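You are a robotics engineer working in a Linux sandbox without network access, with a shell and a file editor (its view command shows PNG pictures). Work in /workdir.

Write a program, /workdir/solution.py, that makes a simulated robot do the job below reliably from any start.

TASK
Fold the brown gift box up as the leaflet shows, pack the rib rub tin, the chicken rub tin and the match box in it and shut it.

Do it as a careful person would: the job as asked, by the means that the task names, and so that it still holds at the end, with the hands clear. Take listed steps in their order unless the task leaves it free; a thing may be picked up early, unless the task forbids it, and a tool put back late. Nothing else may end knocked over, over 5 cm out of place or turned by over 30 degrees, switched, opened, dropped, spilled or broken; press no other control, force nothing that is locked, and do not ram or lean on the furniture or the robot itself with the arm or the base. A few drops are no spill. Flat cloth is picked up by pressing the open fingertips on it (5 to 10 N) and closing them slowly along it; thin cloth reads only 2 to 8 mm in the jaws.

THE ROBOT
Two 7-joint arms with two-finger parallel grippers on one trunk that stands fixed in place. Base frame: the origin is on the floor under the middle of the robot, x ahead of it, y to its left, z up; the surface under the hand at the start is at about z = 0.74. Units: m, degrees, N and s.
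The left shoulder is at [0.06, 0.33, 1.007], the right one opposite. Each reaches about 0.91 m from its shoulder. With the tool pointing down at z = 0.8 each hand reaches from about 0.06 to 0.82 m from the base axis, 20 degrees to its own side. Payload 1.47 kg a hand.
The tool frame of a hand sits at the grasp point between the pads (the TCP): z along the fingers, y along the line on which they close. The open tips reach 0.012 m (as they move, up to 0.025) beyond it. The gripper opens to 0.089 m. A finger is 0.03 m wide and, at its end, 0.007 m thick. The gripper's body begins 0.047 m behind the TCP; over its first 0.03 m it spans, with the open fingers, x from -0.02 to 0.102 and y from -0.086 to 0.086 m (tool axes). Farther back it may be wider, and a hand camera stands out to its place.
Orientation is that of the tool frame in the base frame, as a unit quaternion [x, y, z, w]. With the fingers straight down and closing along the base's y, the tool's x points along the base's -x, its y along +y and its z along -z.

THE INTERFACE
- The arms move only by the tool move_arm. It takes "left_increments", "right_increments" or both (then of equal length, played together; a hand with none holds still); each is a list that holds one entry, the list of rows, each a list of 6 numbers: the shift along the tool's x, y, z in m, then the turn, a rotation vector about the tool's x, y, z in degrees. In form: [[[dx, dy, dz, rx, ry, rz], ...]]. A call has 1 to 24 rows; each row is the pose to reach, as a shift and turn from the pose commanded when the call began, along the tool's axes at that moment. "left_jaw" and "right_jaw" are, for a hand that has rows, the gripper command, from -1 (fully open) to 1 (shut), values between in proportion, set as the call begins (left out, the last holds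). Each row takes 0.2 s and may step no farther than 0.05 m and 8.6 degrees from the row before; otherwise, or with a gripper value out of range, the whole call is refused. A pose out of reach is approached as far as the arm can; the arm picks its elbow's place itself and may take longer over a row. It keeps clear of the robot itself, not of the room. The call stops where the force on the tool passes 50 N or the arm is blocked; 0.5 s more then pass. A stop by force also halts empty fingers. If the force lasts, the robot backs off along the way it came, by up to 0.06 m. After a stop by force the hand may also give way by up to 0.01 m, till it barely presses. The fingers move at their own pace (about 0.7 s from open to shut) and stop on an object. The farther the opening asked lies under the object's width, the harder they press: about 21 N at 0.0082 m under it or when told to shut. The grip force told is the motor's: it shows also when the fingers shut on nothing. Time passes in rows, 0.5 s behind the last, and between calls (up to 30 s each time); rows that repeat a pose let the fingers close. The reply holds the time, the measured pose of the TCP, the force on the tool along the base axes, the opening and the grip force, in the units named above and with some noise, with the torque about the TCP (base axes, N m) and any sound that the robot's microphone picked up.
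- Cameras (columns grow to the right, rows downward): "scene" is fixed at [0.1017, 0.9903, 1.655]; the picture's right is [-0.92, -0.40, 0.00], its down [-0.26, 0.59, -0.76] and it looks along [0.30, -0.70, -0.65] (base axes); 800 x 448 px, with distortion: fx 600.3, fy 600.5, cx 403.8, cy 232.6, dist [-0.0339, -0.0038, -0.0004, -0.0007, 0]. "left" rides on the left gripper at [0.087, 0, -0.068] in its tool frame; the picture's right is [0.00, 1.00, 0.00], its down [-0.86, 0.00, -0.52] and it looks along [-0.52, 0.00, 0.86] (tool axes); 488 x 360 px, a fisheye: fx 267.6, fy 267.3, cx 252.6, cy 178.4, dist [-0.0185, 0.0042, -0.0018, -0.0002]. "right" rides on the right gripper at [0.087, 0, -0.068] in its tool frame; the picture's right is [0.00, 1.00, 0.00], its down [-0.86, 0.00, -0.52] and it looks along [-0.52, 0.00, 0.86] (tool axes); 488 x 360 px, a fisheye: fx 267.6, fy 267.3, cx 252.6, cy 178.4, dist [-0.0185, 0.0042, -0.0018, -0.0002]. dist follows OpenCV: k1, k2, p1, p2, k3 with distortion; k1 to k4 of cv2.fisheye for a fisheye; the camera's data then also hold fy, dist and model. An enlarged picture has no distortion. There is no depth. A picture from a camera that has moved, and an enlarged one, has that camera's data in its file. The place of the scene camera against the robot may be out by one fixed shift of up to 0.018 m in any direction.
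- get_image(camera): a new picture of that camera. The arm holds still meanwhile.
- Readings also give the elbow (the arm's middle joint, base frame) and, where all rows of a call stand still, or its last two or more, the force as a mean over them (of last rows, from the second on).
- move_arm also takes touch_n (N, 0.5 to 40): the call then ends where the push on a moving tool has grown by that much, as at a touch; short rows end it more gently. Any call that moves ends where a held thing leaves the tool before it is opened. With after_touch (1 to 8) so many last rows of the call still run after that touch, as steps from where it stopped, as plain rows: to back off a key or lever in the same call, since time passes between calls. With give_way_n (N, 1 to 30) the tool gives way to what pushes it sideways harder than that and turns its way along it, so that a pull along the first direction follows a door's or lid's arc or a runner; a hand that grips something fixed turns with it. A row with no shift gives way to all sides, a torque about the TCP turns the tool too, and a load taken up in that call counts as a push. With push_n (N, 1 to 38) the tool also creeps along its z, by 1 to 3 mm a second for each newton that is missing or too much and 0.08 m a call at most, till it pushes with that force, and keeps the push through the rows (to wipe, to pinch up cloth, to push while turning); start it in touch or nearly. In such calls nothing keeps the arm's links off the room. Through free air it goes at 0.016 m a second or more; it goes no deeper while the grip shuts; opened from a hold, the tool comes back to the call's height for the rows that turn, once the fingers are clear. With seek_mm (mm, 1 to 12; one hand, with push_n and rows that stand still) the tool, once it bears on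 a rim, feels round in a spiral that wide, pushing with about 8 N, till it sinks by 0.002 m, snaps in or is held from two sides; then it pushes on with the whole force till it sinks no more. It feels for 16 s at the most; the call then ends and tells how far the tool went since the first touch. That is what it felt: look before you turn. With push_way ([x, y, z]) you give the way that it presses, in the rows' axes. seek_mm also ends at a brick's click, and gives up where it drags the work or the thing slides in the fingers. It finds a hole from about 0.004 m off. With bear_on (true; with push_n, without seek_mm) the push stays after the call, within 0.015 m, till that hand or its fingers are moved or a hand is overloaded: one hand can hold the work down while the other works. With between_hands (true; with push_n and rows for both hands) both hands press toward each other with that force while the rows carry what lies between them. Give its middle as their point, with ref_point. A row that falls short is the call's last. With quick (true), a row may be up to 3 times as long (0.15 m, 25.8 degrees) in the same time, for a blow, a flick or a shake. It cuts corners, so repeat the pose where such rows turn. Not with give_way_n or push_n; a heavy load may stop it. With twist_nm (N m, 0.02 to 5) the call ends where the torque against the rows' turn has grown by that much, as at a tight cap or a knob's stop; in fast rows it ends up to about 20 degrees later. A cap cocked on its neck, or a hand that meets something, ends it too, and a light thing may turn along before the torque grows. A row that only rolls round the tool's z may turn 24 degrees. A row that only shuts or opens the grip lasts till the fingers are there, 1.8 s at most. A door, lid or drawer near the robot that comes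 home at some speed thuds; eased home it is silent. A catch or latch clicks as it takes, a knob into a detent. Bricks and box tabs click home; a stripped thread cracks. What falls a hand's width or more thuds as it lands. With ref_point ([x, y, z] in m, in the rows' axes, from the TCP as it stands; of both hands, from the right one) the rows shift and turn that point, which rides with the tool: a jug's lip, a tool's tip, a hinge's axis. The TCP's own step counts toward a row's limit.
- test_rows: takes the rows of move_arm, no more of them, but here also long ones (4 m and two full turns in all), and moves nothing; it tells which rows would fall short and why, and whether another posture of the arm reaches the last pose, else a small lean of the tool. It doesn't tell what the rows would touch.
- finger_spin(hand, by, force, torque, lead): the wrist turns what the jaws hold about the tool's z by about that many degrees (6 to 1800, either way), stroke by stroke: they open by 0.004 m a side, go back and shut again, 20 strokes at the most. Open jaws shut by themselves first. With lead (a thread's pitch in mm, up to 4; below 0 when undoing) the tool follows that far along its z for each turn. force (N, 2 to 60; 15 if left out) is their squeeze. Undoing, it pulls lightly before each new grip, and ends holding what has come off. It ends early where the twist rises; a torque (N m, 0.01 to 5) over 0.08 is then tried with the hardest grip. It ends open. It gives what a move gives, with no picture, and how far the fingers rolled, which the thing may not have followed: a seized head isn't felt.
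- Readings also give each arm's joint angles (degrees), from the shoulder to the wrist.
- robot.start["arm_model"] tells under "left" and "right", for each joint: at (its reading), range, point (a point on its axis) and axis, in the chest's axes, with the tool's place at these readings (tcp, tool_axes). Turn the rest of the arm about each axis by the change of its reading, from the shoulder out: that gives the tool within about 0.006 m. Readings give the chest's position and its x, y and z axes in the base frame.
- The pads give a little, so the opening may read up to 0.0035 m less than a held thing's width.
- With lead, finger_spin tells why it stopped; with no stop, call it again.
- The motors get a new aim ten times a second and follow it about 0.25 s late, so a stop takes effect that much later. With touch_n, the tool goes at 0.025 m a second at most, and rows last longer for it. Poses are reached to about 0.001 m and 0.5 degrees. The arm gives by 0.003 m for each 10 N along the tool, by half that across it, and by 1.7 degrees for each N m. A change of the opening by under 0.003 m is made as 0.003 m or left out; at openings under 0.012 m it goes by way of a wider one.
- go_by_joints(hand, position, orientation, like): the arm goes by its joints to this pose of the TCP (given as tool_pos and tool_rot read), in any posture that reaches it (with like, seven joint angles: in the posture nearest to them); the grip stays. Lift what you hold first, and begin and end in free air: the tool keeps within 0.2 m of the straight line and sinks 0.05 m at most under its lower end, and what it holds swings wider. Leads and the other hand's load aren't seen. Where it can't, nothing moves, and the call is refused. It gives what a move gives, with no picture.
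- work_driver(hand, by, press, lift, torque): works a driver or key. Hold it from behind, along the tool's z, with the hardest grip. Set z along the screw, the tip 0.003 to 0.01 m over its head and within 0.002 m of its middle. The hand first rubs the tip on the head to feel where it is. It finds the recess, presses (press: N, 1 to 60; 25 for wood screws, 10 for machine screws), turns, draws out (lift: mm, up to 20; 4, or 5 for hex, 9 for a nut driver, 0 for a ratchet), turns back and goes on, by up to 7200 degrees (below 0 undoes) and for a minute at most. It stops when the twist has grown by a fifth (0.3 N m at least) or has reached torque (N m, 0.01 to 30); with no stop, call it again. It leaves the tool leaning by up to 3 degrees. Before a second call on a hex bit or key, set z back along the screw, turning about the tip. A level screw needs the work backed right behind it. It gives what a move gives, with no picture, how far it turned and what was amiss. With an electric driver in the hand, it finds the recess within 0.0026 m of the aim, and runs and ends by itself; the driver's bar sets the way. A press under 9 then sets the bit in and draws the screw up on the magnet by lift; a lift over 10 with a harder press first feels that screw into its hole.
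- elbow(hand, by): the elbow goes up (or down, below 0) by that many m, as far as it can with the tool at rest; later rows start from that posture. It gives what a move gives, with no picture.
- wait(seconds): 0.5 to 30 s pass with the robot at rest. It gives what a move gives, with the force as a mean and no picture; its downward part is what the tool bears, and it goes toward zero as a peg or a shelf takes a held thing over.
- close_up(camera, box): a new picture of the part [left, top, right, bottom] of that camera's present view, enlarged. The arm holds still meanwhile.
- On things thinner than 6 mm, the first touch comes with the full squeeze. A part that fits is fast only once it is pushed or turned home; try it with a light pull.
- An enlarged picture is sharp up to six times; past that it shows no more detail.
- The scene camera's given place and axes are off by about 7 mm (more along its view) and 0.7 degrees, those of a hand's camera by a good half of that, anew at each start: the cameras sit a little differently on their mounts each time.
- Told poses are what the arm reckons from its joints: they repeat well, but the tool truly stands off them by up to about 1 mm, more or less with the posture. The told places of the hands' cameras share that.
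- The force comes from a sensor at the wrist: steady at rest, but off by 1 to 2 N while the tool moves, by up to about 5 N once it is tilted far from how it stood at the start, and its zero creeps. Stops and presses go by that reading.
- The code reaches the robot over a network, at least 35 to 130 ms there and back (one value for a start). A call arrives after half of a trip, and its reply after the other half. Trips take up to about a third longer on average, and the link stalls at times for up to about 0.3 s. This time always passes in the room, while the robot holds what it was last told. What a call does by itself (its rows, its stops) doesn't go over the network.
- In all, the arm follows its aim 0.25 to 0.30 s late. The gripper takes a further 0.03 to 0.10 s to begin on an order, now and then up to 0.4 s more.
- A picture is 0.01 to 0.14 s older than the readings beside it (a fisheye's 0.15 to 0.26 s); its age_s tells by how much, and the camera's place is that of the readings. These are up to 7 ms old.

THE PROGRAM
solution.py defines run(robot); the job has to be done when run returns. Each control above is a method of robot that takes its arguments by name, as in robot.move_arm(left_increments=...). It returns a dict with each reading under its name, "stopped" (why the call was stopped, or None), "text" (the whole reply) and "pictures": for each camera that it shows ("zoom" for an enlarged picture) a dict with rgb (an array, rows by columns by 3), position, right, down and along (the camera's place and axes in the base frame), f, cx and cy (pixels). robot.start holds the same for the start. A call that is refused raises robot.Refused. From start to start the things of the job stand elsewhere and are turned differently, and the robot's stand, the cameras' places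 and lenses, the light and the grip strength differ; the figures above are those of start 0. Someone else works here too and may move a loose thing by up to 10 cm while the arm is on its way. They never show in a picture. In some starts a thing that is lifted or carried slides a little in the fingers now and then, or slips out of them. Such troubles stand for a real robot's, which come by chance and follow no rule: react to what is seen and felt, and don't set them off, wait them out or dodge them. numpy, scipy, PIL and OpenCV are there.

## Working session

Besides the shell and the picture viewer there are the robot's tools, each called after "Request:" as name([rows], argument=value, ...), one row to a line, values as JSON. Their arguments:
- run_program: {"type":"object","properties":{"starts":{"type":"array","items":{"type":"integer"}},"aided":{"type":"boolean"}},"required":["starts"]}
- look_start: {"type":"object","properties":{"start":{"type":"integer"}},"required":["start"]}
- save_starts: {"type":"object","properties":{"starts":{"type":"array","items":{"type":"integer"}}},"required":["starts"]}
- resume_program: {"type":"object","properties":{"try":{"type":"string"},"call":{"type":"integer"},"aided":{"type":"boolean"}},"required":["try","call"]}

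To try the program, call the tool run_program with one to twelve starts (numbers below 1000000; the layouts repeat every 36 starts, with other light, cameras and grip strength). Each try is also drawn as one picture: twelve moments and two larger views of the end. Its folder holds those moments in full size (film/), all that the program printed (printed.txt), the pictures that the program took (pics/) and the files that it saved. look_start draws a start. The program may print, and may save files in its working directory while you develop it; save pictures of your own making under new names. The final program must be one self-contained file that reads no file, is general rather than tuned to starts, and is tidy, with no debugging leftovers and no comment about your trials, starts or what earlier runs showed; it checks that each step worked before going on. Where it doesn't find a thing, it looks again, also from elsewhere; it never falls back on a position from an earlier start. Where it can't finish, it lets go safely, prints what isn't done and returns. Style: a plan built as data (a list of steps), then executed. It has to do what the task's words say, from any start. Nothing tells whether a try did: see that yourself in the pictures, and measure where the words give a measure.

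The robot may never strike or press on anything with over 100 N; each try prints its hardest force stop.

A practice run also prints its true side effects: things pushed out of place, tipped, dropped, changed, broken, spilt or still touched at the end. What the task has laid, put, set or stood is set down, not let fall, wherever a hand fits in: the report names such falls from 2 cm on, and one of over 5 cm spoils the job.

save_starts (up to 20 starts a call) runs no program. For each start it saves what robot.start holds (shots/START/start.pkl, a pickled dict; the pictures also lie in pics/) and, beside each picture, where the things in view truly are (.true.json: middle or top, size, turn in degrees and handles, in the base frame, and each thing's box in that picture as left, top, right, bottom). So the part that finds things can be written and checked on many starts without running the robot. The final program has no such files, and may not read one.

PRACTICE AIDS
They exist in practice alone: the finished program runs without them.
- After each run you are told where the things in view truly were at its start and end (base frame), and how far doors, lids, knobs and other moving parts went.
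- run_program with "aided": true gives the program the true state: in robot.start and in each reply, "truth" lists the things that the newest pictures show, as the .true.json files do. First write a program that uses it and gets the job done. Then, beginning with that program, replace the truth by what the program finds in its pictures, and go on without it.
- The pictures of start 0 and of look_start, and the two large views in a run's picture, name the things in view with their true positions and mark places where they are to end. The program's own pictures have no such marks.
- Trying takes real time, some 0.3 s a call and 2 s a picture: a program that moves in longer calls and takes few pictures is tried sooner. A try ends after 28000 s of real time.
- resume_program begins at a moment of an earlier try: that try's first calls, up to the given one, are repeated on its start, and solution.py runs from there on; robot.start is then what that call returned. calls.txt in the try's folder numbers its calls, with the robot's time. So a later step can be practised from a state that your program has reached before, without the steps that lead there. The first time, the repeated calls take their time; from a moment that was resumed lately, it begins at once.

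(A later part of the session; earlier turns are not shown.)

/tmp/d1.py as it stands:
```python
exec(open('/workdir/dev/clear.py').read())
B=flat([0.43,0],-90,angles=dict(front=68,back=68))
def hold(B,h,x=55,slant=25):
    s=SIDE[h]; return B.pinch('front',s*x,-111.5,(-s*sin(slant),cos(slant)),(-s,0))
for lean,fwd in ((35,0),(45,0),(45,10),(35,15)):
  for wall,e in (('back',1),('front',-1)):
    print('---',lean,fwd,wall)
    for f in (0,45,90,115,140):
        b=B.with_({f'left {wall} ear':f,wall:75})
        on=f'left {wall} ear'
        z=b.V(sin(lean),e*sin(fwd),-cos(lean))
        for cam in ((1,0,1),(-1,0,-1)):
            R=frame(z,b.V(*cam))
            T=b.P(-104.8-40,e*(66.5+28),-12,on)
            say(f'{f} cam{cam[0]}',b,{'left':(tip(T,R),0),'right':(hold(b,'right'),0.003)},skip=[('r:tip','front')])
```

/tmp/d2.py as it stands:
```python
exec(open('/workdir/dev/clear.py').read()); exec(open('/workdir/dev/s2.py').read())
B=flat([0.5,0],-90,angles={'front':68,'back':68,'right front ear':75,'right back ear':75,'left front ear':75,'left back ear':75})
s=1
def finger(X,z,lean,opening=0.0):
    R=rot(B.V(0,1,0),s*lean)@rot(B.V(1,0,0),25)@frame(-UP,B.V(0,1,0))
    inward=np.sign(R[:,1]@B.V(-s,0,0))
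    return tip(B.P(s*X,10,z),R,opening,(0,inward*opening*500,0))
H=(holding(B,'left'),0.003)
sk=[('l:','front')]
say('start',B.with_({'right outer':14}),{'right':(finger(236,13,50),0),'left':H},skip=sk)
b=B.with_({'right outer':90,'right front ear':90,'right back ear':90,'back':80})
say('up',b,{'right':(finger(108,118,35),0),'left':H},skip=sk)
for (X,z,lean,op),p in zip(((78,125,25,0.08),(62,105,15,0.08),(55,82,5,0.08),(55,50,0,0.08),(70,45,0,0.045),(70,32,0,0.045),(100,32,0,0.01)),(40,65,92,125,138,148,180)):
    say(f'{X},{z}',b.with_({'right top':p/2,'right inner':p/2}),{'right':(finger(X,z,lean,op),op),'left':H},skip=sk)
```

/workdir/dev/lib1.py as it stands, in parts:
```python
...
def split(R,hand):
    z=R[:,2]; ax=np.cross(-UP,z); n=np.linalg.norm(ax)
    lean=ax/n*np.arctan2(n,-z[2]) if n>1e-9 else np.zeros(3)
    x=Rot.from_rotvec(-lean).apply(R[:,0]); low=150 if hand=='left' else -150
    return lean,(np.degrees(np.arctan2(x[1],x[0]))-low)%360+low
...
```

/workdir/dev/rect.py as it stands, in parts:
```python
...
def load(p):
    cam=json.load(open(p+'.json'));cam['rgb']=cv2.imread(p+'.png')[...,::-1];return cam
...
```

```bash
cd /workdir; cat dev/e11.py dev/e12.py dev/e13.py dev/e14.py; cat dev/d1.py dev/d2.py; cat dev/mont.py; ls runs | tr '\n' ' ' | cut -c1-1500; ls runs/029*/ | head -30
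```

```text
def run(robot):
    g=Rig(robot); B=Box([0.487,-0.042],-94.3)
    g.verbose=False
    D=frame([0,0,-1],[-1,0,0])
    RL=rz(25)@D; RR=rz(-25)@D
    def st(tag):
        b=g.tr['brown gift box']
        print(tag,b['centre'],b['yaw'],b['tilt'],np.round(g.force('left'),1),np.round(g.force('right'),1),g.r['stopped'] or '',g.r['time'])
    def pair(c,a,z,r=0.115):
        u=rz(a)@np.array([0,1,0]); c=np.array([c[0],c[1],z])
        return tip(c+r*u,RL),tip(c-r*u,RR)
    c=B.P(0,30,0)
    l,r=pair(c,0,0.80); g.move(left=[l],right=[r],jaws={'left':0,'right':0}); st('above')
    l,r=pair(c,0,0.746); g.move(left=[l],right=[r],step=0.02); st('near')
    for z in (0.743,0.7415,0.7405):
        l,r=pair(c,0,z); g.move(left=[l]*3,right=[r]*3); st(z)
    z=0.7405
    W=[pair(c+np.array([-0.06,0.04,0])*t,0,z) for t in np.linspace(0,1,9)[1:]]
    g.move(left=[w[0] for w in W],right=[w[1] for w in W]); st('shift -60,+40')
    c=c+np.array([-0.06,0.04,0])
    W=[pair(c,20*t,z) for t in np.linspace(0,1,7)[1:]]
    g.move(left=[w[0] for w in W],right=[w[1] for w in W]); st('turn +20')
    W=[pair(c,20-15.7*t,z) for t in np.linspace(0,1,7)[1:]]
    g.move(left=[w[0] for w in W],right=[w[1] for w in W]); st('turn -15.7')
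    l,r=pair(c,4.3,0.76); g.move(left=[l],right=[r],step=0.01); st('up')
    l,r=pair(c,4.3,0.95,0.2); g.move(left=[l],right=[r]); st('up')
    g.pic('scene'); g.pic('left')
def run(robot):
    g=Rig(robot); B=Box([0.487,-0.042],-94.3)
    g.verbose=False
    D=frame([0,0,-1],[-1,0,0])
    RL=rz(25)@D; RR=rz(-25)@D
    def st(tag):
        b=g.tr['brown gift box']
        print(tag,b['centre'],b['yaw'],np.round(g.force('left'),1),np.round(g.force('right'),1),np.round(g.meas('left')[0]*1000,1),g.r['stopped'] or '')
    for o in (0.0,0.089):
        def pair(c,a,z,r=0.13):
            u=rz(a)@np.array([0,1,0]); c=np.array([c[0],c[1],z])
            return tip(c+r*u,rz(a)@RL,o),tip(c-r*u,rz(a)@RR,o)
        b=g.tr['brown gift box']; B=Box(b['centre'],b['yaw'])
        c=B.P(0,0,0)
        l,r=pair(c,0,0.80); g.move(left=[l],right=[r],jaws={'left':o,'right':o}); st('above')
        l,r=pair(c,0,0.746); g.move(left=[l],right=[r],step=0.02)
        z=0.738
        l,r=pair(c,0,z); g.move(left=[l]*3,right=[r]*3,step=0.003); st(z)
        for d,n in (((-0.03,0,0),12),((0.03,0,0),3),((0,0.03,0),12)):
            W=[pair(c+np.array(d)*t,0,z) for t in np.linspace(0,1,n+1)[1:]]
            g.move(left=[w[0] for w in W],right=[w[1] for w in W]); st(f'shift {d} {n}')
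            c=c+np.array(d)
        W=[pair(c,15*t,z) for t in np.linspace(0,1,13)[1:]]
        g.move(left=[w[0] for w in W],right=[w[1] for w in W]); st('turn +15')
        W=[pair(c,15-15*t,z) for t in np.linspace(0,1,4)[1:]]
        g.move(left=[w[0] for w in W],right=[w[1] for w in W]); st('turn -15 fast')
        l,r=pair(c,0,0.76); g.move(left=[l],right=[r],step=0.01); st('up')
def run(robot):
    g=Rig(robot)
    g.verbose=False
    D=frame([0,0,-1],[-1,0,0])
    def st(tag):
        b=g.tr['brown gift box']
        print(tag,b['centre'][:2],b['yaw'],np.round(g.force('left'),1),np.round(g.force('right'),1),np.round(g.meas('left')[0]*1000,1),g.r['stopped'] or '')
    o=0.0
    for tilt,z in ((0,0.738),(25,0.744)):
        RL=rz(25)@D@rot([0,1,0],tilt); RR=rz(-25)@D@rot([0,1,0],tilt)
        def pair(c,a,z,r=0.14):
            u=rz(a)@np.array([0,1,0]); c=np.array([c[0],c[1],z])
            return tip(c+r*u,rz(a)@RL,o),tip(c-r*u,rz(a)@RR,o)
        b=g.tr['brown gift box']; B=Box(b['centre'],b['yaw'])
        c=B.P(0,0,0)
        l,r=pair(c,0,0.80); g.move(left=[l],right=[r],jaws={'left':o,'right':o}); st('above')
        l,r=pair(c,0,z+0.009); g.move(left=[l],right=[r],step=0.02)
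        l,r=pair(c,0,z); g.move(left=[l]*3,right=[r]*3,step=0.003); st(z)
        for d,n in (((0,0.02,0),2),((0,0.04,0),4),((0,-0.08,0),8)):
            W=[pair(c+np.array(d)*t,0,z) for t in np.linspace(0,1,n+1)[1:]]
            g.move(left=[w[0] for w in W],right=[w[1] for w in W]); st(f'shift {d} {n}')
            c=c+np.array(d)
        W=[pair(c,25*t,z) for t in np.linspace(0,1,7)[1:]]
        g.move(left=[w[0] for w in W],right=[w[1] for w in W]); st('turn +25')
        W=[pair(c,25-25*t,z) for t in np.linspace(0,1,7)[1:]]
        g.move(left=[w[0] for w in W],right=[w[1] for w in W]); st('turn -25')
        l,r=pair(c,0,0.76); g.move(left=[l],right=[r],step=0.01); st('up')
def run(robot):
    g=Rig(robot)
    def test(h,poses,tag):
        r=robot.test_rows(**{h+'_increments':g.rows(h,poses)}); print(tag,'|',r['text'][:230].replace('\n',' '))
    import time
    r=robot.go_by_joints(hand='right',position=[0.42,-0.30,1.02],orientation=list(Rot.from_matrix(down(-90)).as_quat()),like=[0,0,0,125,0,55,90])
    g.r=r; print(r['time'],r['right_joint angles'],r['text'][:100]); g.cmd['right']=g.meas('right')
    r=robot.go_by_joints(hand='left',position=[0.42,0.30,1.02],orientation=list(Rot.from_matrix(down(90)).as_quat()),like=[0,0,0,125,0,55,90])
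    g.r=r; print(r['time'],r['left_joint angles']); g.cmd['left']=g.meas('left')
    for y in (-0.05,0.05):
      for x,t in ((0.17,25),(0.17,45),(0.2,45),(0.1,45)):
        P=tip([x,y,0.80],rot([0,1,0],-t)@down(-90),0.04)
        test('right',[(np.array([0.36,y,0.95]),down(-90)),(P[0]+[0.1,0,0.02],P[1]),P],f'{x},{y},{t}')
    g.pic('right'); g.pic('left')
import sys
for f in ('lib2','model','j2','dry'): exec(open(f'/workdir/dev/{f}.py').read())
edge=float(sys.argv[1]); r=Dry(); j=Job(r); r.job=j; j.edge=edge; j.work=min(0.55,edge+0.31); j.B=flat([edge+0.18,0],-94)
part1(j); j.raise_side('right'); j.roll_side('right')
best(r.runs,sys.argv[2:])
import sys,json
for f in ('lib2','model','j2','j3','t1','dry'): exec(open(f'/workdir/dev/{f}.py').read())
L=[json.loads(l) for l in open(sys.argv[1])]; r0=L[int(sys.argv[2])]['r']
r=Dry({h:np.array(r0[h+'_joint angles']) for h in HANDS}); r.o={h:r0[h+'_opening'] for h in HANDS}; r.start=r.reply()
_i=Job.__init__
def init(s,robot): _i(s,robot); robot.job=s
Job.__init__=init
run(r); best(r.runs,sys.argv[3:])
import sys,glob,os
from PIL import Image, ImageDraw
# usage: mont.py run cols width pattern [first last]
run=sys.argv[1]
if os.path.exists("/tmp/a.png"): os.remove("/tmp/a.png")
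if run=='last': run=sorted(glob.glob('/workdir/runs/*'))[-1]
elif not os.path.isdir(run): run=sorted(glob.glob(f'/workdir/runs/{run}*'))[-1]
cols=int(sys.argv[2]);w=int(sys.argv[3])
fs=[]
for pat in sys.argv[4].split(','): fs+=glob.glob(f'{run}/{pat}.png')
fs=sorted(set(fs))
if len(sys.argv)>5: fs=fs[int(sys.argv[5]):(int(sys.argv[6]) if len(sys.argv)>6 else None)]
ims=[Image.open(f).convert('RGB') for f in fs]
ims=[i.resize((w,int(i.height*w/i.width)),Image.LANCZOS) for i in ims]
h=max(i.height for i in ims);rows=(len(ims)+cols-1)//cols
W=Image.new('RGB',(cols*w,rows*h))
for k,(i,f) in enumerate(zip(ims,fs)):
    ImageDraw.Draw(i).text((4,4),os.path.basename(f)[:-4],fill=(255,255,0))
    W.paste(i,((k%cols)*w,(k//cols)*h))
W.save('/tmp/a.png');print(run,len(fs),W.size)
003_start4 004_start12 005_start12 006_start12 007_start12 008_start12 009_start12 010_start12 011_start12 012_start12 013_start12 014_start12 015_start12 016_start12 017_start12 018_start12 019_start12 020_start12 021_start12 022_start27 022_start9 023_start12 024_start12 025_start12 026_start12 027_start12 028_start12 029_start12 030_start12 031_start12 032_start12 033_start0 033_start10 033_start18 033_start19 033_start2 033_start23 033_start28 033_start29 033_start3 033_start30 033_start33 033_start34 
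calls.txt
film
film.png
log.jsonl
pics
printed.txt
solution.py
```

View /workdir/start0/pics/000_scene.png

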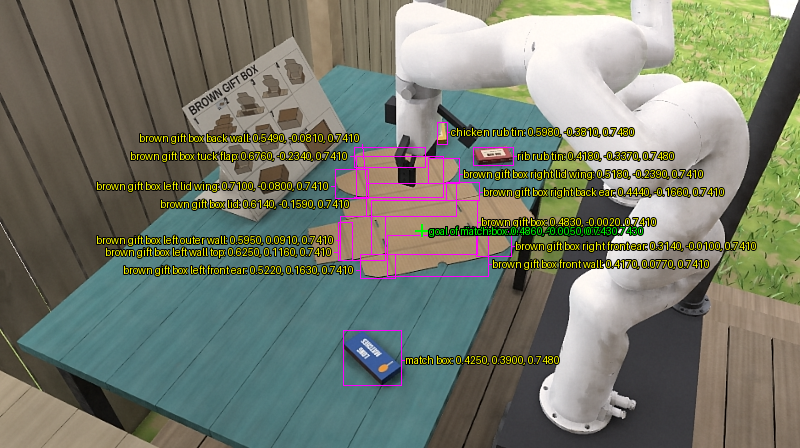

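```bash
cd /workdir; for r in 025 026 027 028 029 030 031; do echo "== $r"; sed -n '/^def run(robot)/,$p' runs/${r}_start12/solution.py; head -c 300 runs/${r}_start12/printed.txt | head -2; wc -l runs/${r}_start12/calls.txt; done; cat dev/t1.py dev/t2.py
```

```text
== 025
def run(robot):
    j=Job(robot); j.B=flat([0.533,-0.003],-89,angles={'front':71,'back':70,'left front ear':74,'left back ear':69}); part2(j)
#4 t=124 pinched [0.533, -0.005, 0.742] -89.0 0 bw=70 fw=90 lbe=88 lfe=88
#6[down] l e=[ 3. -4. 15.] 0.6 F=[-5. -1. 24.] o=3.2 [  -6   30   33  115  -26   40 -135]
90 runs/025_start12/calls.txt
== 026
def run(robot):
    j=Job(robot); j.B=flat([0.532,-0.005],-89,angles={'front':90,'back':90,'left front ear':90,'left back ear':90}); part3(j)
#3[ear] r e=[0. 0. 0.] 0.2 F=[ 1.  0. -1.] o=0.0 [ 26  29 -17 125  82  63 -58]
#3 t=138 ear in [0.528, -0.003, 0.742] -91.0 0 bw=89 fw=90 lbe=90 lfe=91 rbe=-2 rfe=167
90 runs/026_start12/calls.txt
== 027
def run(robot):
    j=Job(robot); g=j.g; j.B=flat([0.531,-0.003],-89,angles={'front':90,'back':90,'left front ear':90,'left back ear':90}); h='right'; g.verbose=1
    F=lambda *a:j.finger(h,*a)
    def say(t): g.angles(t); print('   grip',g.r['right_grip_force'])
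    g.move({h:[F(80,34,0,0.036)]*2},jaws={h:0.036},tag='open'); say('open')
    g.move({h:[F(76,8,0,0.036)]},step=0.01,tag='deep'); say('deep')
    for o in (0.03,0.024,0.018,0.012):
        g.move({h:[F(110-o*1000,8,0,o)]*2},jaws={h:o},tag='clamp'); say(o)
    g.move({h:[F(100,8,0,0.0096)]*3},jaws={h:0},tag='clamp'); say('shut'); g.zoom([330,150,490,260])
    if g.r['right_opening']>0.012:
        for dx,dz in ((10,0),(20,0),(30,0),(30,6),(40,6),(0,0)):
            g.move({h:[F(100+dx,8+dz,0,0.0096)]*2},step=0.005,tag='pull'); say((dx,dz))
    g.move({h:[F(80,8,0,0.036)]*2},jaws={h:0.05},tag='open'); say('open'); g.pic('right')
#1[open] r e=[-1. -1. -2.] 0.7 F=[-0.  1.  2.] o=35.6 
#1 t=177 open [0.532, -0.004, 0.741] -89.0 0 bw=88 fw=89 lbe=88 lfe=88 rbe=90 rfe=90 riw=58 row=89 rwt=96
99 runs/027_start12/calls.txt
== 028
def run(robot):
    j=Job(robot); g=j.g; j.B=flat([0.532,-0.002],-88,angles={'front':90,'back':90,'left front ear':90,'left back ear':90,'right front ear':90,'right back ear':90,'right outer':90,'right top':90,'right inner':90})
    j.seat('right'); j.hold_side('right'); j.unclamp('left'); j.shot(); j.raise_side('left'); j.roll_side('left'); j.seat('left'); j.shot()
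#1[open] r e=[-0.  1.  1.] 0.3 F=[ 0. -0.  0.] o=69.9 
#1 t=188 open [0.532, -0.002, 0.742] -89.0 0 bw=88 fw=89 lbe=90 lfe=90 rbe=90 riw=100 row=90 rwt=79
118 runs/028_start12/calls.txt
== 029
def run(robot):
    j=Job(robot); g=j.g; j.B=flat([0.53,-0.001],-88,angles={'front':89,'back':88,'lid':3,'left front ear':74,'left back ear':70,'right front ear':90,'right back ear':90,'right outer':90,'right top':90,'right inner':90})
    if g.dry: g.tr={'match box':dict(centre=np.array([0.485,0.401,0.748]),yaw=79),'rib rub tin':dict(centre=np.array([0.479,-0.463,0.748]),yaw=100),'chicken rub tin':dict(centre=np.array([0.592,-0.363,0.748]),yaw=80)}
    S=flat([0.495,0],-90,angles=j.B.a); g.move({'right':[j.carried('right',S)]},step=0.015,tag='shift'); j.B=S; j.observe('shifted')
    j.ear('left','front'); j.ear('left','back'); j.raise_side('left'); j.roll_side('left'); j.seat('left')
    g.move({h:[g.cmd[h]]*2+[shifted(g.cmd[h],UP*0.1),shifted(g.cmd[h],[0,-SIDE[h]*0.12,0.12])] for h in HANDS},jaws=dict(left=0.07,right=0.07),tag='clear',free=True); j.observe('tray'); j.shot()
    for n in ITEMS: pack(j,n)
    j.observe('packed'); j.shot(); shut(j)
#1 t=197 shifted [0.495, 0.0, 0.741] -90.0 0 bw=88 fw=89 lbe=69 l=3 rbe=90 riw=94 row=90 rwt=86
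#4[ear] l e=[-0.  0.  0.] 0.1 F=[ 1. -1. -0.] o=0.0 [ 25  23 -13 134  85  59 -62]
194 runs/029_start12/calls.txt
== 030
def run(robot):
    j=Job(robot); g=j.g; g.verbose=1; B=flat([0.496,0.002],-89); R=g.cmd['left'][1]; P=lambda z:tip(B.P(0,-52,z),R)
    g.move({'left':[P(100)]},tag='over',free=True)
    for z in (88,82,78,75,73,71):
        g.move({'left':[P(z)]*2},step=0.005,tag=f'z{z}'); g.angles()
    g.move({'left':[P(100)]},tag='up',free=True); g.angles('up'); g.wait(10); g.angles('later')
    g.move({'left':[P(200),shifted(P(200),[0,0.25,0])]},tag='away'); j.shot(); g.pic('right')
#1[over] l e=[-0. -0.  1.] 0.4 F=[-0. -1. -0.] o=0.0 
#2[z88] l e=[-0. -0.  2.] 0.4 F=[-1. -1.  5.] o=0.0 
204 runs/030_start12/calls.txt
== 031
def run(robot):
    j=Job(robot); g=j.g; rest=71; B=flat([0.55,0],-90,angles=dict(front=rest,back=85))
    wing=lambda S:S.pinch('left wing',-132,210,(1,0),(0,-1))
    st=lambda b,l,f:B.bent(back=b,lid=l,front=rest+f)
    def to(keys,n,tag):
        L=[st(*k) for k in keyed(keys,n)]; g.move({'left':[wing(S) for S in L],'right':[holding(S,'right') for S in L]},tag=tag); g.tell('left',g.cmd['left'],tag,True); g.pic(); g.angles(tag)
    top=(143,-13,-14); now=(85,0,0)
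    for hold in (12,30):
        to([now,top],[9],'max'); g.wait(hold); g.angles('held'); now=(86,0,0); to([top,now],[9],'unfold'); g.grip(left=0.06); g.pic(); g.angles('rest'); g.wait(5); g.angles('rest later'); g.grip(left=0)
#1[max] l e=[ 1. -0.  4.] 1.0 F=[2. 0. 7.] o=3.6 [-32  43  24 119  72  81 -16]
#2 t=61 max [0.55, 0.0, 0.741] -90.0 0 fw=57 lbe=-3 l=-6
43 runs/031_start12/calls.txt
def run(robot):
    j=Job(robot); g=j.g; j.B=flat([0.53,-0.001],-88,angles={'front':89,'back':88,'lid':3,'left front ear':74,'left back ear':70,'right front ear':90,'right back ear':90,'right outer':90,'right top':90,'right inner':90})
    if g.dry: g.tr={'match box':dict(centre=np.array([0.485,0.401,0.748]),yaw=79),'rib rub tin':dict(centre=np.array([0.479,-0.463,0.748]),yaw=100),'chicken rub tin':dict(centre=np.array([0.592,-0.363,0.748]),yaw=80)}
    S=flat([0.495,0],-90,angles=j.B.a); g.move({'right':[j.carried('right',S)]},step=0.015,tag='shift'); j.B=S; j.observe('shifted')
    j.ear('left','front'); j.ear('left','back'); j.raise_side('left'); j.roll_side('left'); j.seat('left')
    g.move({h:[g.cmd[h]]*2+[shifted(g.cmd[h],UP*0.1),shifted(g.cmd[h],[0,-SIDE[h]*0.12,0.12])] for h in HANDS},jaws=dict(left=0.07,right=0.07),tag='clear',free=True); j.observe('tray'); j.shot()
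    for n in ITEMS: pack(j,n)
    j.observe('packed'); j.shot(); shut(j)
def run(robot):
    g=Rig(robot); at=lambda h,az:(np.array([0.47,-SIDE[h]*0.2,1.08]),down(az))
    g.move({h:[at(h,180)] for h in HANDS},tag='out',free=True)
    for h in HANDS: g.go(h,at(h,180),(0,-20,0,110,0,70,-150))
    for i in range(4):
        if i: g.move({h:[at(h,180-SIDE[h]*(90*(i-1)+a)) for a in (22.5,45,67.5,90)] for h in HANDS},turn=23,tag='roll')
        for h in HANDS: g.pic(h); print(h,np.round(g.r[h+'_joint angles']))
```

```bash
cd /workdir; cat runs/029_start12/printed.txt | cut -c1-220
```

```text
#1 t=197 shifted [0.495, 0.0, 0.741] -90.0 0 bw=88 fw=89 lbe=69 l=3 rbe=90 riw=94 row=90 rwt=86
#4[ear] l e=[-0.  0.  0.] 0.1 F=[ 1. -1. -0.] o=0.0 [ 25  23 -13 134  85  59 -62]
#4 t=206 ear in [0.493, 0.0, 0.742] -89.0 0 bw=88 fw=89 lbe=69 lfe=172 rbe=90 riw=94 row=90 rwt=86
#5 t=209 ear [0.495, 0.0, 0.742] -90.0 0 bw=88 fw=89 lfe=89 l=3 rbe=90 riw=94 row=90 rwt=86
#8[ear] l e=[-0. -1. -0.] 0.2 F=[-2. -1. -0.] o=0.0 [ 16  31  -6 127 106  59 132]
#8 t=218 ear in [0.497, 0.0, 0.742] -90.0 0 bw=88 fw=89 lbe=172 lfe=89 rbe=90 riw=94 row=90 rwt=86
#9 t=221 ear [0.495, 0.0, 0.742] -90.0 0 bw=88 fw=89 l=3 rbe=90 riw=94 row=90 rwt=86
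#11 t=228 rolled [0.494, -0.002, 0.761] -90.0 11 bw=88 fw=89 l=3 rbe=90 riw=94 row=90 rwt=86
#13 t=232 raised [0.495, 0.0, 0.743] -90.0 1 fw=89 lfe=89 liw=6 low=85 lwt=6 rbe=90 riw=94 row=90 rwt=86
#14 t=235 over [0.495, 0.0, 0.742] -90.0 0 fw=89 lbe=90 lfe=90 liw=26 low=90 lwt=100 rbe=90 riw=94 row=90 rwt=86
#15 t=236 deep [0.495, 0.0, 0.742] -90.0 0 fw=89 lbe=90 lfe=90 liw=58 low=90 lwt=99 rbe=90 riw=94 row=90 rwt=86
#16 t=238 0.03 [0.495, 0.001, 0.742] -90.0 0 fw=89 lbe=90 lfe=90 liw=64 low=89 lwt=98 rbe=90 riw=94 row=90 rwt=86
#17 t=239 0.02 [0.495, 0.001, 0.742] -90.0 0 fw=89 lbe=90 lfe=90 liw=85 low=89 lwt=83 rbe=90 riw=94 row=90 rwt=86
#18[clamp] l e=[-0. -0.  1.] 0.3 F=[ 0. -2.  2.] o=9.2 [  4  16  25 134 -17  29  43]
#18 t=240 clamp [0.495, 0.0, 0.741] -90.0 0 fw=89 lbe=90 lfe=90 liw=109 low=90 lwt=71 rbe=90 riw=94 row=90 rwt=86
#19[open] l e=[ 0.  0. -0.] 0.1 F=[ 0. -0. -0.] o=70.5 
#19 t=242 open [0.495, 0.0, 0.742] -90.0 0 fw=89 lbe=90 lfe=90 liw=101 low=90 lwt=79 rbe=90 riw=94 row=90 rwt=86
#20[seat] l e=[ 1. -1. -5.] 0.4 F=[-4.  2. 13.] o=70.5 
   >> 20 seat ['heard: click, click']
#20 t=244 seat [0.495, -0.001, 0.741] -90.0 0 fw=89 lbe=90 lfe=90 liw=92 low=90 lwt=88 rbe=90 riw=94 row=90 rwt=86
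   tcp z 0.030000000000000027
#21[up] l e=[-0.  0. -2.] 0.0 F=[-0. -0. -1.] o=70.5 
#21 t=246 seated [0.495, 0.0, 0.742] -90.0 0 fw=89 lbe=90 lfe=90 liw=92 low=90 lwt=88 rbe=90 riw=94 row=90 rwt=86
#22 t=248 tray [0.495, 0.0, 0.741] -90.0 0 lbe=90 lfe=90 liw=92 low=90 lwt=88 rbe=90 riw=93 row=90 rwt=86
#26[gripped] l e=[ 0. -0.  0.] 0.2 F=[ 0. -0. -0.] o=45.2 [  -9   13    1  139   -6   27 -103]
#29[set] l e=[ 0. -0.  6.] 0.3 F=[ 0. -0.  0.] o=45.2 [  19   26   17  119  -16   34 -132]in row 5 (left hand): the force on the tool changed by as much as was asked; 
match box [-67.   7.  11.] -9.0 True
#37[gripped] r e=[ 0. -0. -0.] 0.3 F=[-0. -0.  1.] o=54.0 [ -21   14    5  138   -9   27 -108]
#40[set] r e=[0. 0. 5.] 0.1 F=[0. 0. 0.] o=54.0 [  14   28   22  118  -21   35 -129]in row 5 (right hand): the force on the tool changed by as much as was asked;
rib rub tin [63.  8. 11.] -173.0 True
#48[gripped] r e=[-0. -0.  1.] 0.3 F=[-1. -0.  2.] o=54.0 [ -2  29   1 113  -6  39 -77]
#51[set] r e=[0. 0. 6.] 0.2 F=[-0. -0.  1.] o=54.0 [  20   30   19  114  -19   37 -128]in row 5 (right hand): the force on the tool changed by as much as was asked;
chicken rub tin [-4.  4. 11.] -180.0 True
#54 t=311 packed [0.495, 0.0, 0.741] -90.0 0 lbe=90 lfe=90 liw=92 low=90 lwt=88 rbe=90 riw=93 row=90 rwt=86
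#58 t=322 flap held [0.495, 0.0, 0.741] -90.0 0 bw=89 fw=89 lwt=88 l=2 rbe=90 riw=93 row=90 rwt=86
#61 t=331 wing pushed [0.493, 0.002, 0.742] -90.0 0 bw=90 fw=89 lwt=88 rbe=90 riw=93 rlw=121 row=90 rwt=86
#62[flat] r e=[ 1. -0. -1.] 0.5 F=[-1. -1. -0.] o=7.5 [-22  41  25 111  79  77  30]
#62 t=333 wing flat [0.498, -0.001, 0.742] -89.0 0 bw=90 fw=89 lwt=88 rbe=90 riw=93 rlw=172 row=90 rwt=86
#67 t=344 wing pushed [0.501, -0.003, 0.742] -90.0 1 lbe=90 liw=92 llw=117 low=90 lwt=88 rbe=90 riw=93 rlw=172 row=90 rwt=86
#68[flat] l e=[ 1.  2. -0.] 0.1 F=[-1.  0.  0.] o=7.2 [-23  41  26 112  79  77  30]
#68 t=345 wing flat [0.499, -0.001, 0.742] -90.0 1 lbe=90 liw=92 llw=172 low=90 lwt=88 rbe=90 riw=93 rlw=172 row=90 rwt=86
#69 t=350 wing free [0.5, 0.0, 0.742] -90.0 1 bw=90 lbe=90 llw=90 lwt=88 rbe=90 riw=93 rlw=172 row=90 rwt=86
#72 t=356 flap pushed [0.496, -0.002, 0.742] -88.0 0 bw=89 fw=89 llw=90 lwt=88 l=2 rbe=90 riw=93 rlw=172 row=90 rwt=86 tf=112
#73 t=358 flap rests [0.499, 0.0, 0.742] -90.0 1 bw=89 fw=89 llw=90 lwt=88 rbe=90 riw=93 rlw=172 row=90 rwt=86 tf=56
#74 t=362 wing free [0.501, 0.002, 0.741] -89.0 0 bw=89 fw=89 llw=90 lwt=88 l=2 rbe=90 riw=93 rlw=104 row=90 rwt=86 tf=56
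#74 t=362  [0.501, 0.002, 0.741] -89.0 0 bw=89 fw=89 llw=90 lwt=88 l=2 rbe=90 riw=93 rlw=104 row=90 rwt=86 tf=56
#78[tuck] l e=[-0.  0.  2.] 0.3 F=[ 0. -1.  3.] o=85.2 
#78 t=369 tuck [0.501, 0.002, 0.741] -89.0 0 bw=91 lbe=90 liw=92 llw=90 lwt=88 l=22 rbe=90 riw=93 rlw=103 rwt=86 tf=84
#79[tuck] l e=[-2.  0.  2.] 0.3 F=[-2. -1.  2.] o=85.5 
#79 t=371 tuck [0.504, 0.001, 0.741] -89.0 0 bw=91 fw=90 lbe=90 llw=90 lwt=88 l=43 rbe=90 riw=93 rlw=103 rwt=86 tf=101
#80[tuck] l e=[-2.  0.  1.] 0.3 F=[-4. -0.  3.] o=86.1 
#80 t=372 tuck [0.505, 0.001, 0.741] -89.0 0 bw=91 fw=90 lfe=90 liw=92 llw=90 low=90 lwt=88 l=58 rbe=90 rlw=103 tf=108
#81[tuck] l e=[1. 0. 5.] 1.3 F=[-1.  2.  7.] o=87.2 
#81 t=374 tuck [0.505, 0.001, 0.741] -89.0 0 bw=91 fw=89 lfe=90 liw=92 llw=90 low=90 lwt=88 l=65 rbe=90 rlw=103 tf=106
#83[lid down] l e=[5. 1. 8.] 1.3 F=[ 1. -1.  1.] o=84.4 [ 13  20  26 116 -13  46 137]in row 4 (left hand): the held thing left the tool; the commanded pose is now
#83 t=376 lid down [0.496, 0.002, 0.741] -89.0 0 bw=91 fw=89 lbe=90 lfe=90 liw=92 llw=90 low=90 lwt=88 l=73 rlw=103 tf=102
#84[up] l e=[ 1.  0. -0.] 0.2 F=[-0. -0. -1.] o=84.0 
#84[up] r e=[-1.  0. -1.] 0.3 F=[-0. -0. -0.] o=0.0 
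#84 t=378 free [0.496, 0.002, 0.741] -89.0 0 bw=91 fw=89 lfe=90 liw=92 llw=90 low=90 lwt=88 l=73 rlw=103 rwt=86 tf=102
#86[over lid] l e=[1. 0. 0.] 0.6 F=[0. 0. 1.] o=0.0 
#87[press] l e=[ 1. -1. 19.] 0.6 F=[0. 1. 1.] o=0.0 [ 15  19  26 115 -10  49 138]in row 4 (left hand): the force on the tool changed by as much as was asked; 
#87 t=381 pressed [0.496, 0.002, 0.741] -89.0 0 bw=91 fw=89 lfe=90 liw=92 llw=89 lwt=88 l=82 riw=93 rlw=104 rwt=86 tf=96
#88[up] l e=[-1.  0. -1.] 0.4 F=[ 0. -0. -1.] o=0.0 
#89 t=386 end [0.496, 0.002, 0.741] -89.0 0 fw=89 lfe=90 llw=89 lwt=88 l=82 rbe=90 riw=93 rlw=103 row=90 rwt=86 tf=96
```

View /workdir/runs/029_start12/film.png

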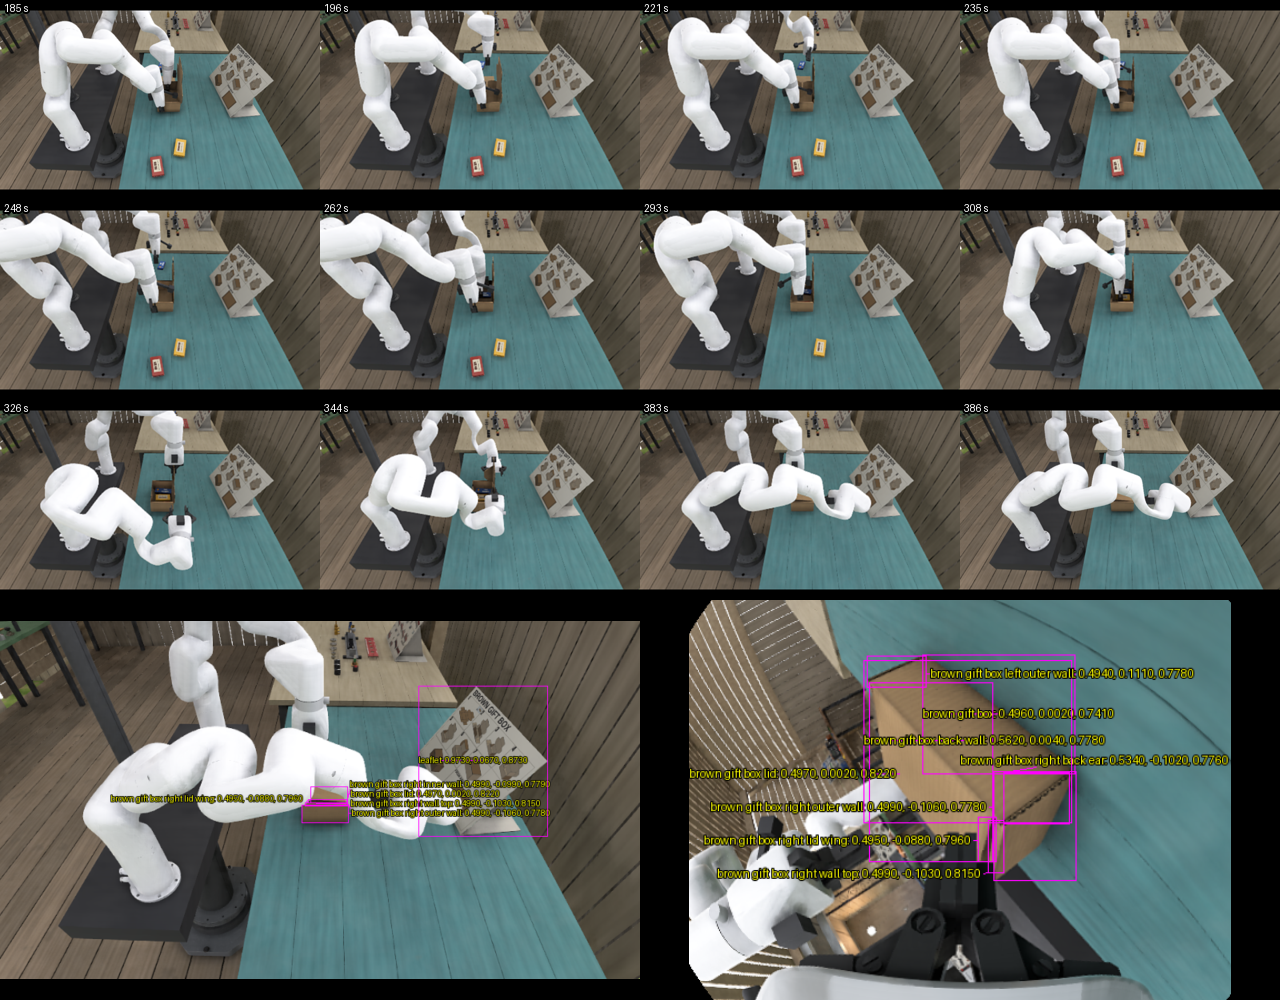

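```bash
cd /workdir; ls runs/003_start4/pics runs/004_start12/pics pics 2>/dev/null | grep -v json | head -40; cat runs/003_start4/solution.py | head -40
```

```text
pics:

runs/003_start4/pics:
000_left.png
000_right.png
000_scene.png
001_zoom.png
002_zoom.png
003_zoom.png
004_zoom.png
005_zoom.png
006_zoom.png
007_zoom.png
008_zoom.png
010_zoom.png
011_left.png

runs/004_start12/pics:
000_left.png
000_right.png
000_scene.png
012_zoom.png
018_zoom.png
022_zoom.png
030_zoom.png
import numpy as np
from PIL import Image
def run(robot):
    print([k for k in dir(robot) if not k.startswith('_')])
    for t in robot.start.get('truth', []): print(t)
    for i,b in enumerate([[50,10,350,290],[50,60,200,200],[180,10,330,150],[80,150,230,290],[200,90,350,230],[240,140,560,400],[400,40,580,220]]):
        r=robot.close_up(camera='scene',box=b)
        print(r['text'])
        p=r['pictures']['zoom']
        print({a:(b if a!='rgb' else b.shape) for a,b in p.items()})
    r=robot.close_up(camera='left',box=[0,180,488,360])
    print(r['text'])
    print({a:(b if a!='rgb' else b.shape) for a,b in r['pictures']['zoom'].items()})
    r=robot.move_arm(left_increments=[[[0,0,0,0,0,0]]*4],left_jaw=1)
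    print(r['text'], list(r.keys()), list(r['pictures'].keys()))
    r=robot.close_up(camera='scene',box=[400,40,580,220])
    r=robot.get_image(camera='left')
```

View /workdir/runs/003_start4/pics/001_zoom.png

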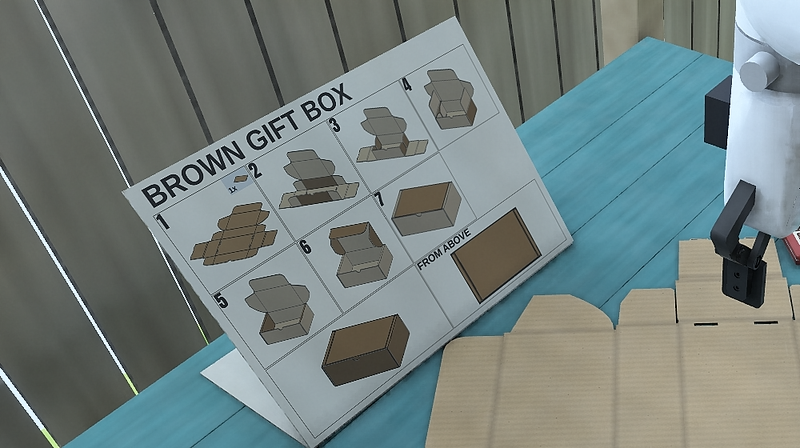

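```bash
cd /workdir; python3 - <<'E'
import json,glob,re,collections
c=collections.Counter(); h=collections.Counter()
for f in glob.glob('runs/*/log.jsonl'):
    for l in open(f):
        try: d=json.loads(l)
        except: continue
        r=d.get('r',{})
        if r.get('stopped'): c[re.sub(r'\d+','N',r['stopped'])]+=1
        for x in (r.get('text') or '').split('\n'):
            if x and not x.startswith(('left_','right_','time','chest','left joints','right joints','stopped in')): h[re.sub(r'[-\d.]+','N',x)[:170]]+=1
for k,v in c.items(): print(v,k)
print()
for k,v in h.most_common(15): print(v,k)
L=[json.loads(l) for l in open('runs/029_start12/log.jsonl')]
print(L[20]['r'].keys()); print(L[20]['truth'][:2])
for t in json.load(open('shots/12/pics/000_scene.true.json')):
    if t['name'] in('leaflet','match box'): print(t)
E
head -5 runs/029_start12/calls.txt | cut -c1-200; tail -3 runs/029_start12/calls.txt | cut -c1-200; cat runs/030_start12/printed.txt | cut -c1-150
```

```text
2 stopped in row N (left hand): the force on the tool changed by as much as was asked; the commanded pose now lies on the row's line, as far along as the tool got
2 stopped in row N (right hand): the force on the tool changed by as much as was asked; the commanded pose now lies on the row's line, as far along as the tool got
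4 stopped in row N (left hand): the held thing left the tool; the commanded pose is now the measured one
3 stopped in row N (right hand): the held thing left the tool; the commanded pose is now the measured one
1 stopped in row N (right hand): the force on the tool passed its limit at N N (the readings are from after the stop); the commanded pose is now the measured one

104 taken
26 N times; it has an f, cx and cy of its own
18 stops so far: N, the hardest at N N
2 heard: click, click
dict_keys(['stopped', 'text', 'time', 'left_tool_pos', 'left_tool_rot', 'left_contact_force', 'left_mean force', 'left_torque', 'left_opening', 'left_grip_force', 'left_joint angles', 'left_elbow', 'right_tool_pos', 'right_tool_rot', 'right_contact_force', 'right_mean force', 'right_torque', 'right_opening', 'right_grip_force', 'right_joint angles', 'right_elbow'])
[{'name': 'brown gift box', 'centre': [0.495, -0.001, 0.741], 'size': [0.216, 0.133, 0.003], 'yaw': -90.0, 'tilt': 0, 'foot_top_z': [0.74, 0.743]}, {'name': 'rib rub tin', 'centre': [0.479, -0.463, 0.748], 'size': [0.094, 0.054, 0.016], 'yaw': 100.0, 'tilt': 0, 'foot_top_z': [0.74, 0.756]}]
1 4.1 s go_by_joints
2 8.0 s go_by_joints
3 9.8 s move_arm
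4 10.9 s move_arm
5 12.6 s move_arm
192 383.0 s move_arm
193 385.7 s wait
194 385.8 s close_up
#1[over] l e=[-0. -0.  1.] 0.4 F=[-0. -1. -0.] o=0.0 
#2[z88] l e=[-0. -0.  2.] 0.4 F=[-1. -1.  5.] o=0.0 
#2 t=386  [0.496, 0.002, 0.741] -89.0 0 bw=91 fw=89 lfe=90 liw=92 llw=89 lwt=88 l=82 rbe=90 riw=93 rlw=104 rwt=86 tf=96
#3[z82] l e=[ 0. -0.  7.] 0.4 F=[-4.  2. 14.] o=0.0 [ 16  16  26 118 -10  47 138]
#3 t=387  [0.496, 0.002, 0.741] -89.0 0 bw=91 fw=89 lfe=90 liw=92 llw=89 lwt=88 l=83 rbe=90 riw=93 rlw=105 rwt=86 tf=96
#4[z78] l e=[ 1. -1. 10.] 0.5 F=[-6.  5. 19.] o=0.0 [ 16  16  26 118 -10  47 138]
#4 t=388  [0.496, 0.002, 0.741] -89.0 0 bw=90 fw=89 lfe=90 liw=92 llw=89 lwt=88 l=84 rbe=90 riw=93 rlw=106 rwt=86 tf=95
#5[z75] l e=[ 1. -1. 12.] 0.5 F=[-7.  6. 23.] o=0.0 [ 16  17  26 118 -10  47 138]
#5 t=389  [0.496, 0.002, 0.741] -89.0 0 bw=90 fw=89 lfe=90 liw=92 llw=89 lwt=88 l=84 rbe=90 riw=93 rlw=107 rwt=86 tf=95
#6[z73] l e=[ 1. -1. 13.] 0.5 F=[-7.  7. 24.] o=0.0 [ 16  17  26 118 -10  46 138]
#6 t=390  [0.496, 0.002, 0.741] -89.0 0 bw=90 fw=89 lfe=90 liw=92 llw=88 lwt=88 l=85 rbe=90 riw=93 rlw=109 rwt=86 tf=94
#7[z71] l e=[ 1. -1. 14.] 0.6 F=[-8.  7. 27.] o=0.0 [ 16  17  26 118 -10  46 139]
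#7 t=391  [0.496, 0.002, 0.741] -89.0 0 bw=90 fw=89 lfe=90 liw=92 llw=88 lwt=88 l=85 rbe=90 riw=93 rlw=110 rwt=86 tf=94
#8[up] l e=[-0.  0. -2.] 0.2 F=[-0. -0. -1.] o=0.0 
#8 t=392 up [0.496, 0.002, 0.741] -89.0 0 bw=90 fw=89 lfe=90 liw=92 llw=89 lwt=88 l=85 rbe=90 riw=93 rlw=110 rwt=86 tf=94
#9 t=403 later [0.496, 0.002, 0.741] -89.0 0 bw=90 fw=89 lfe=90 liw=92 llw=89 lwt=88 l=85 rbe=90 riw=93 rlw=110 rwt=86 tf=94
#10[away] l e=[-1.  0. -1.] 0.4 F=[-0.  0. -1.] o=0.0 Traceback (most recent call last):
  File "<stdin>", line 17, in <module>
TypeError: string indices must be integers, not 'str'
```

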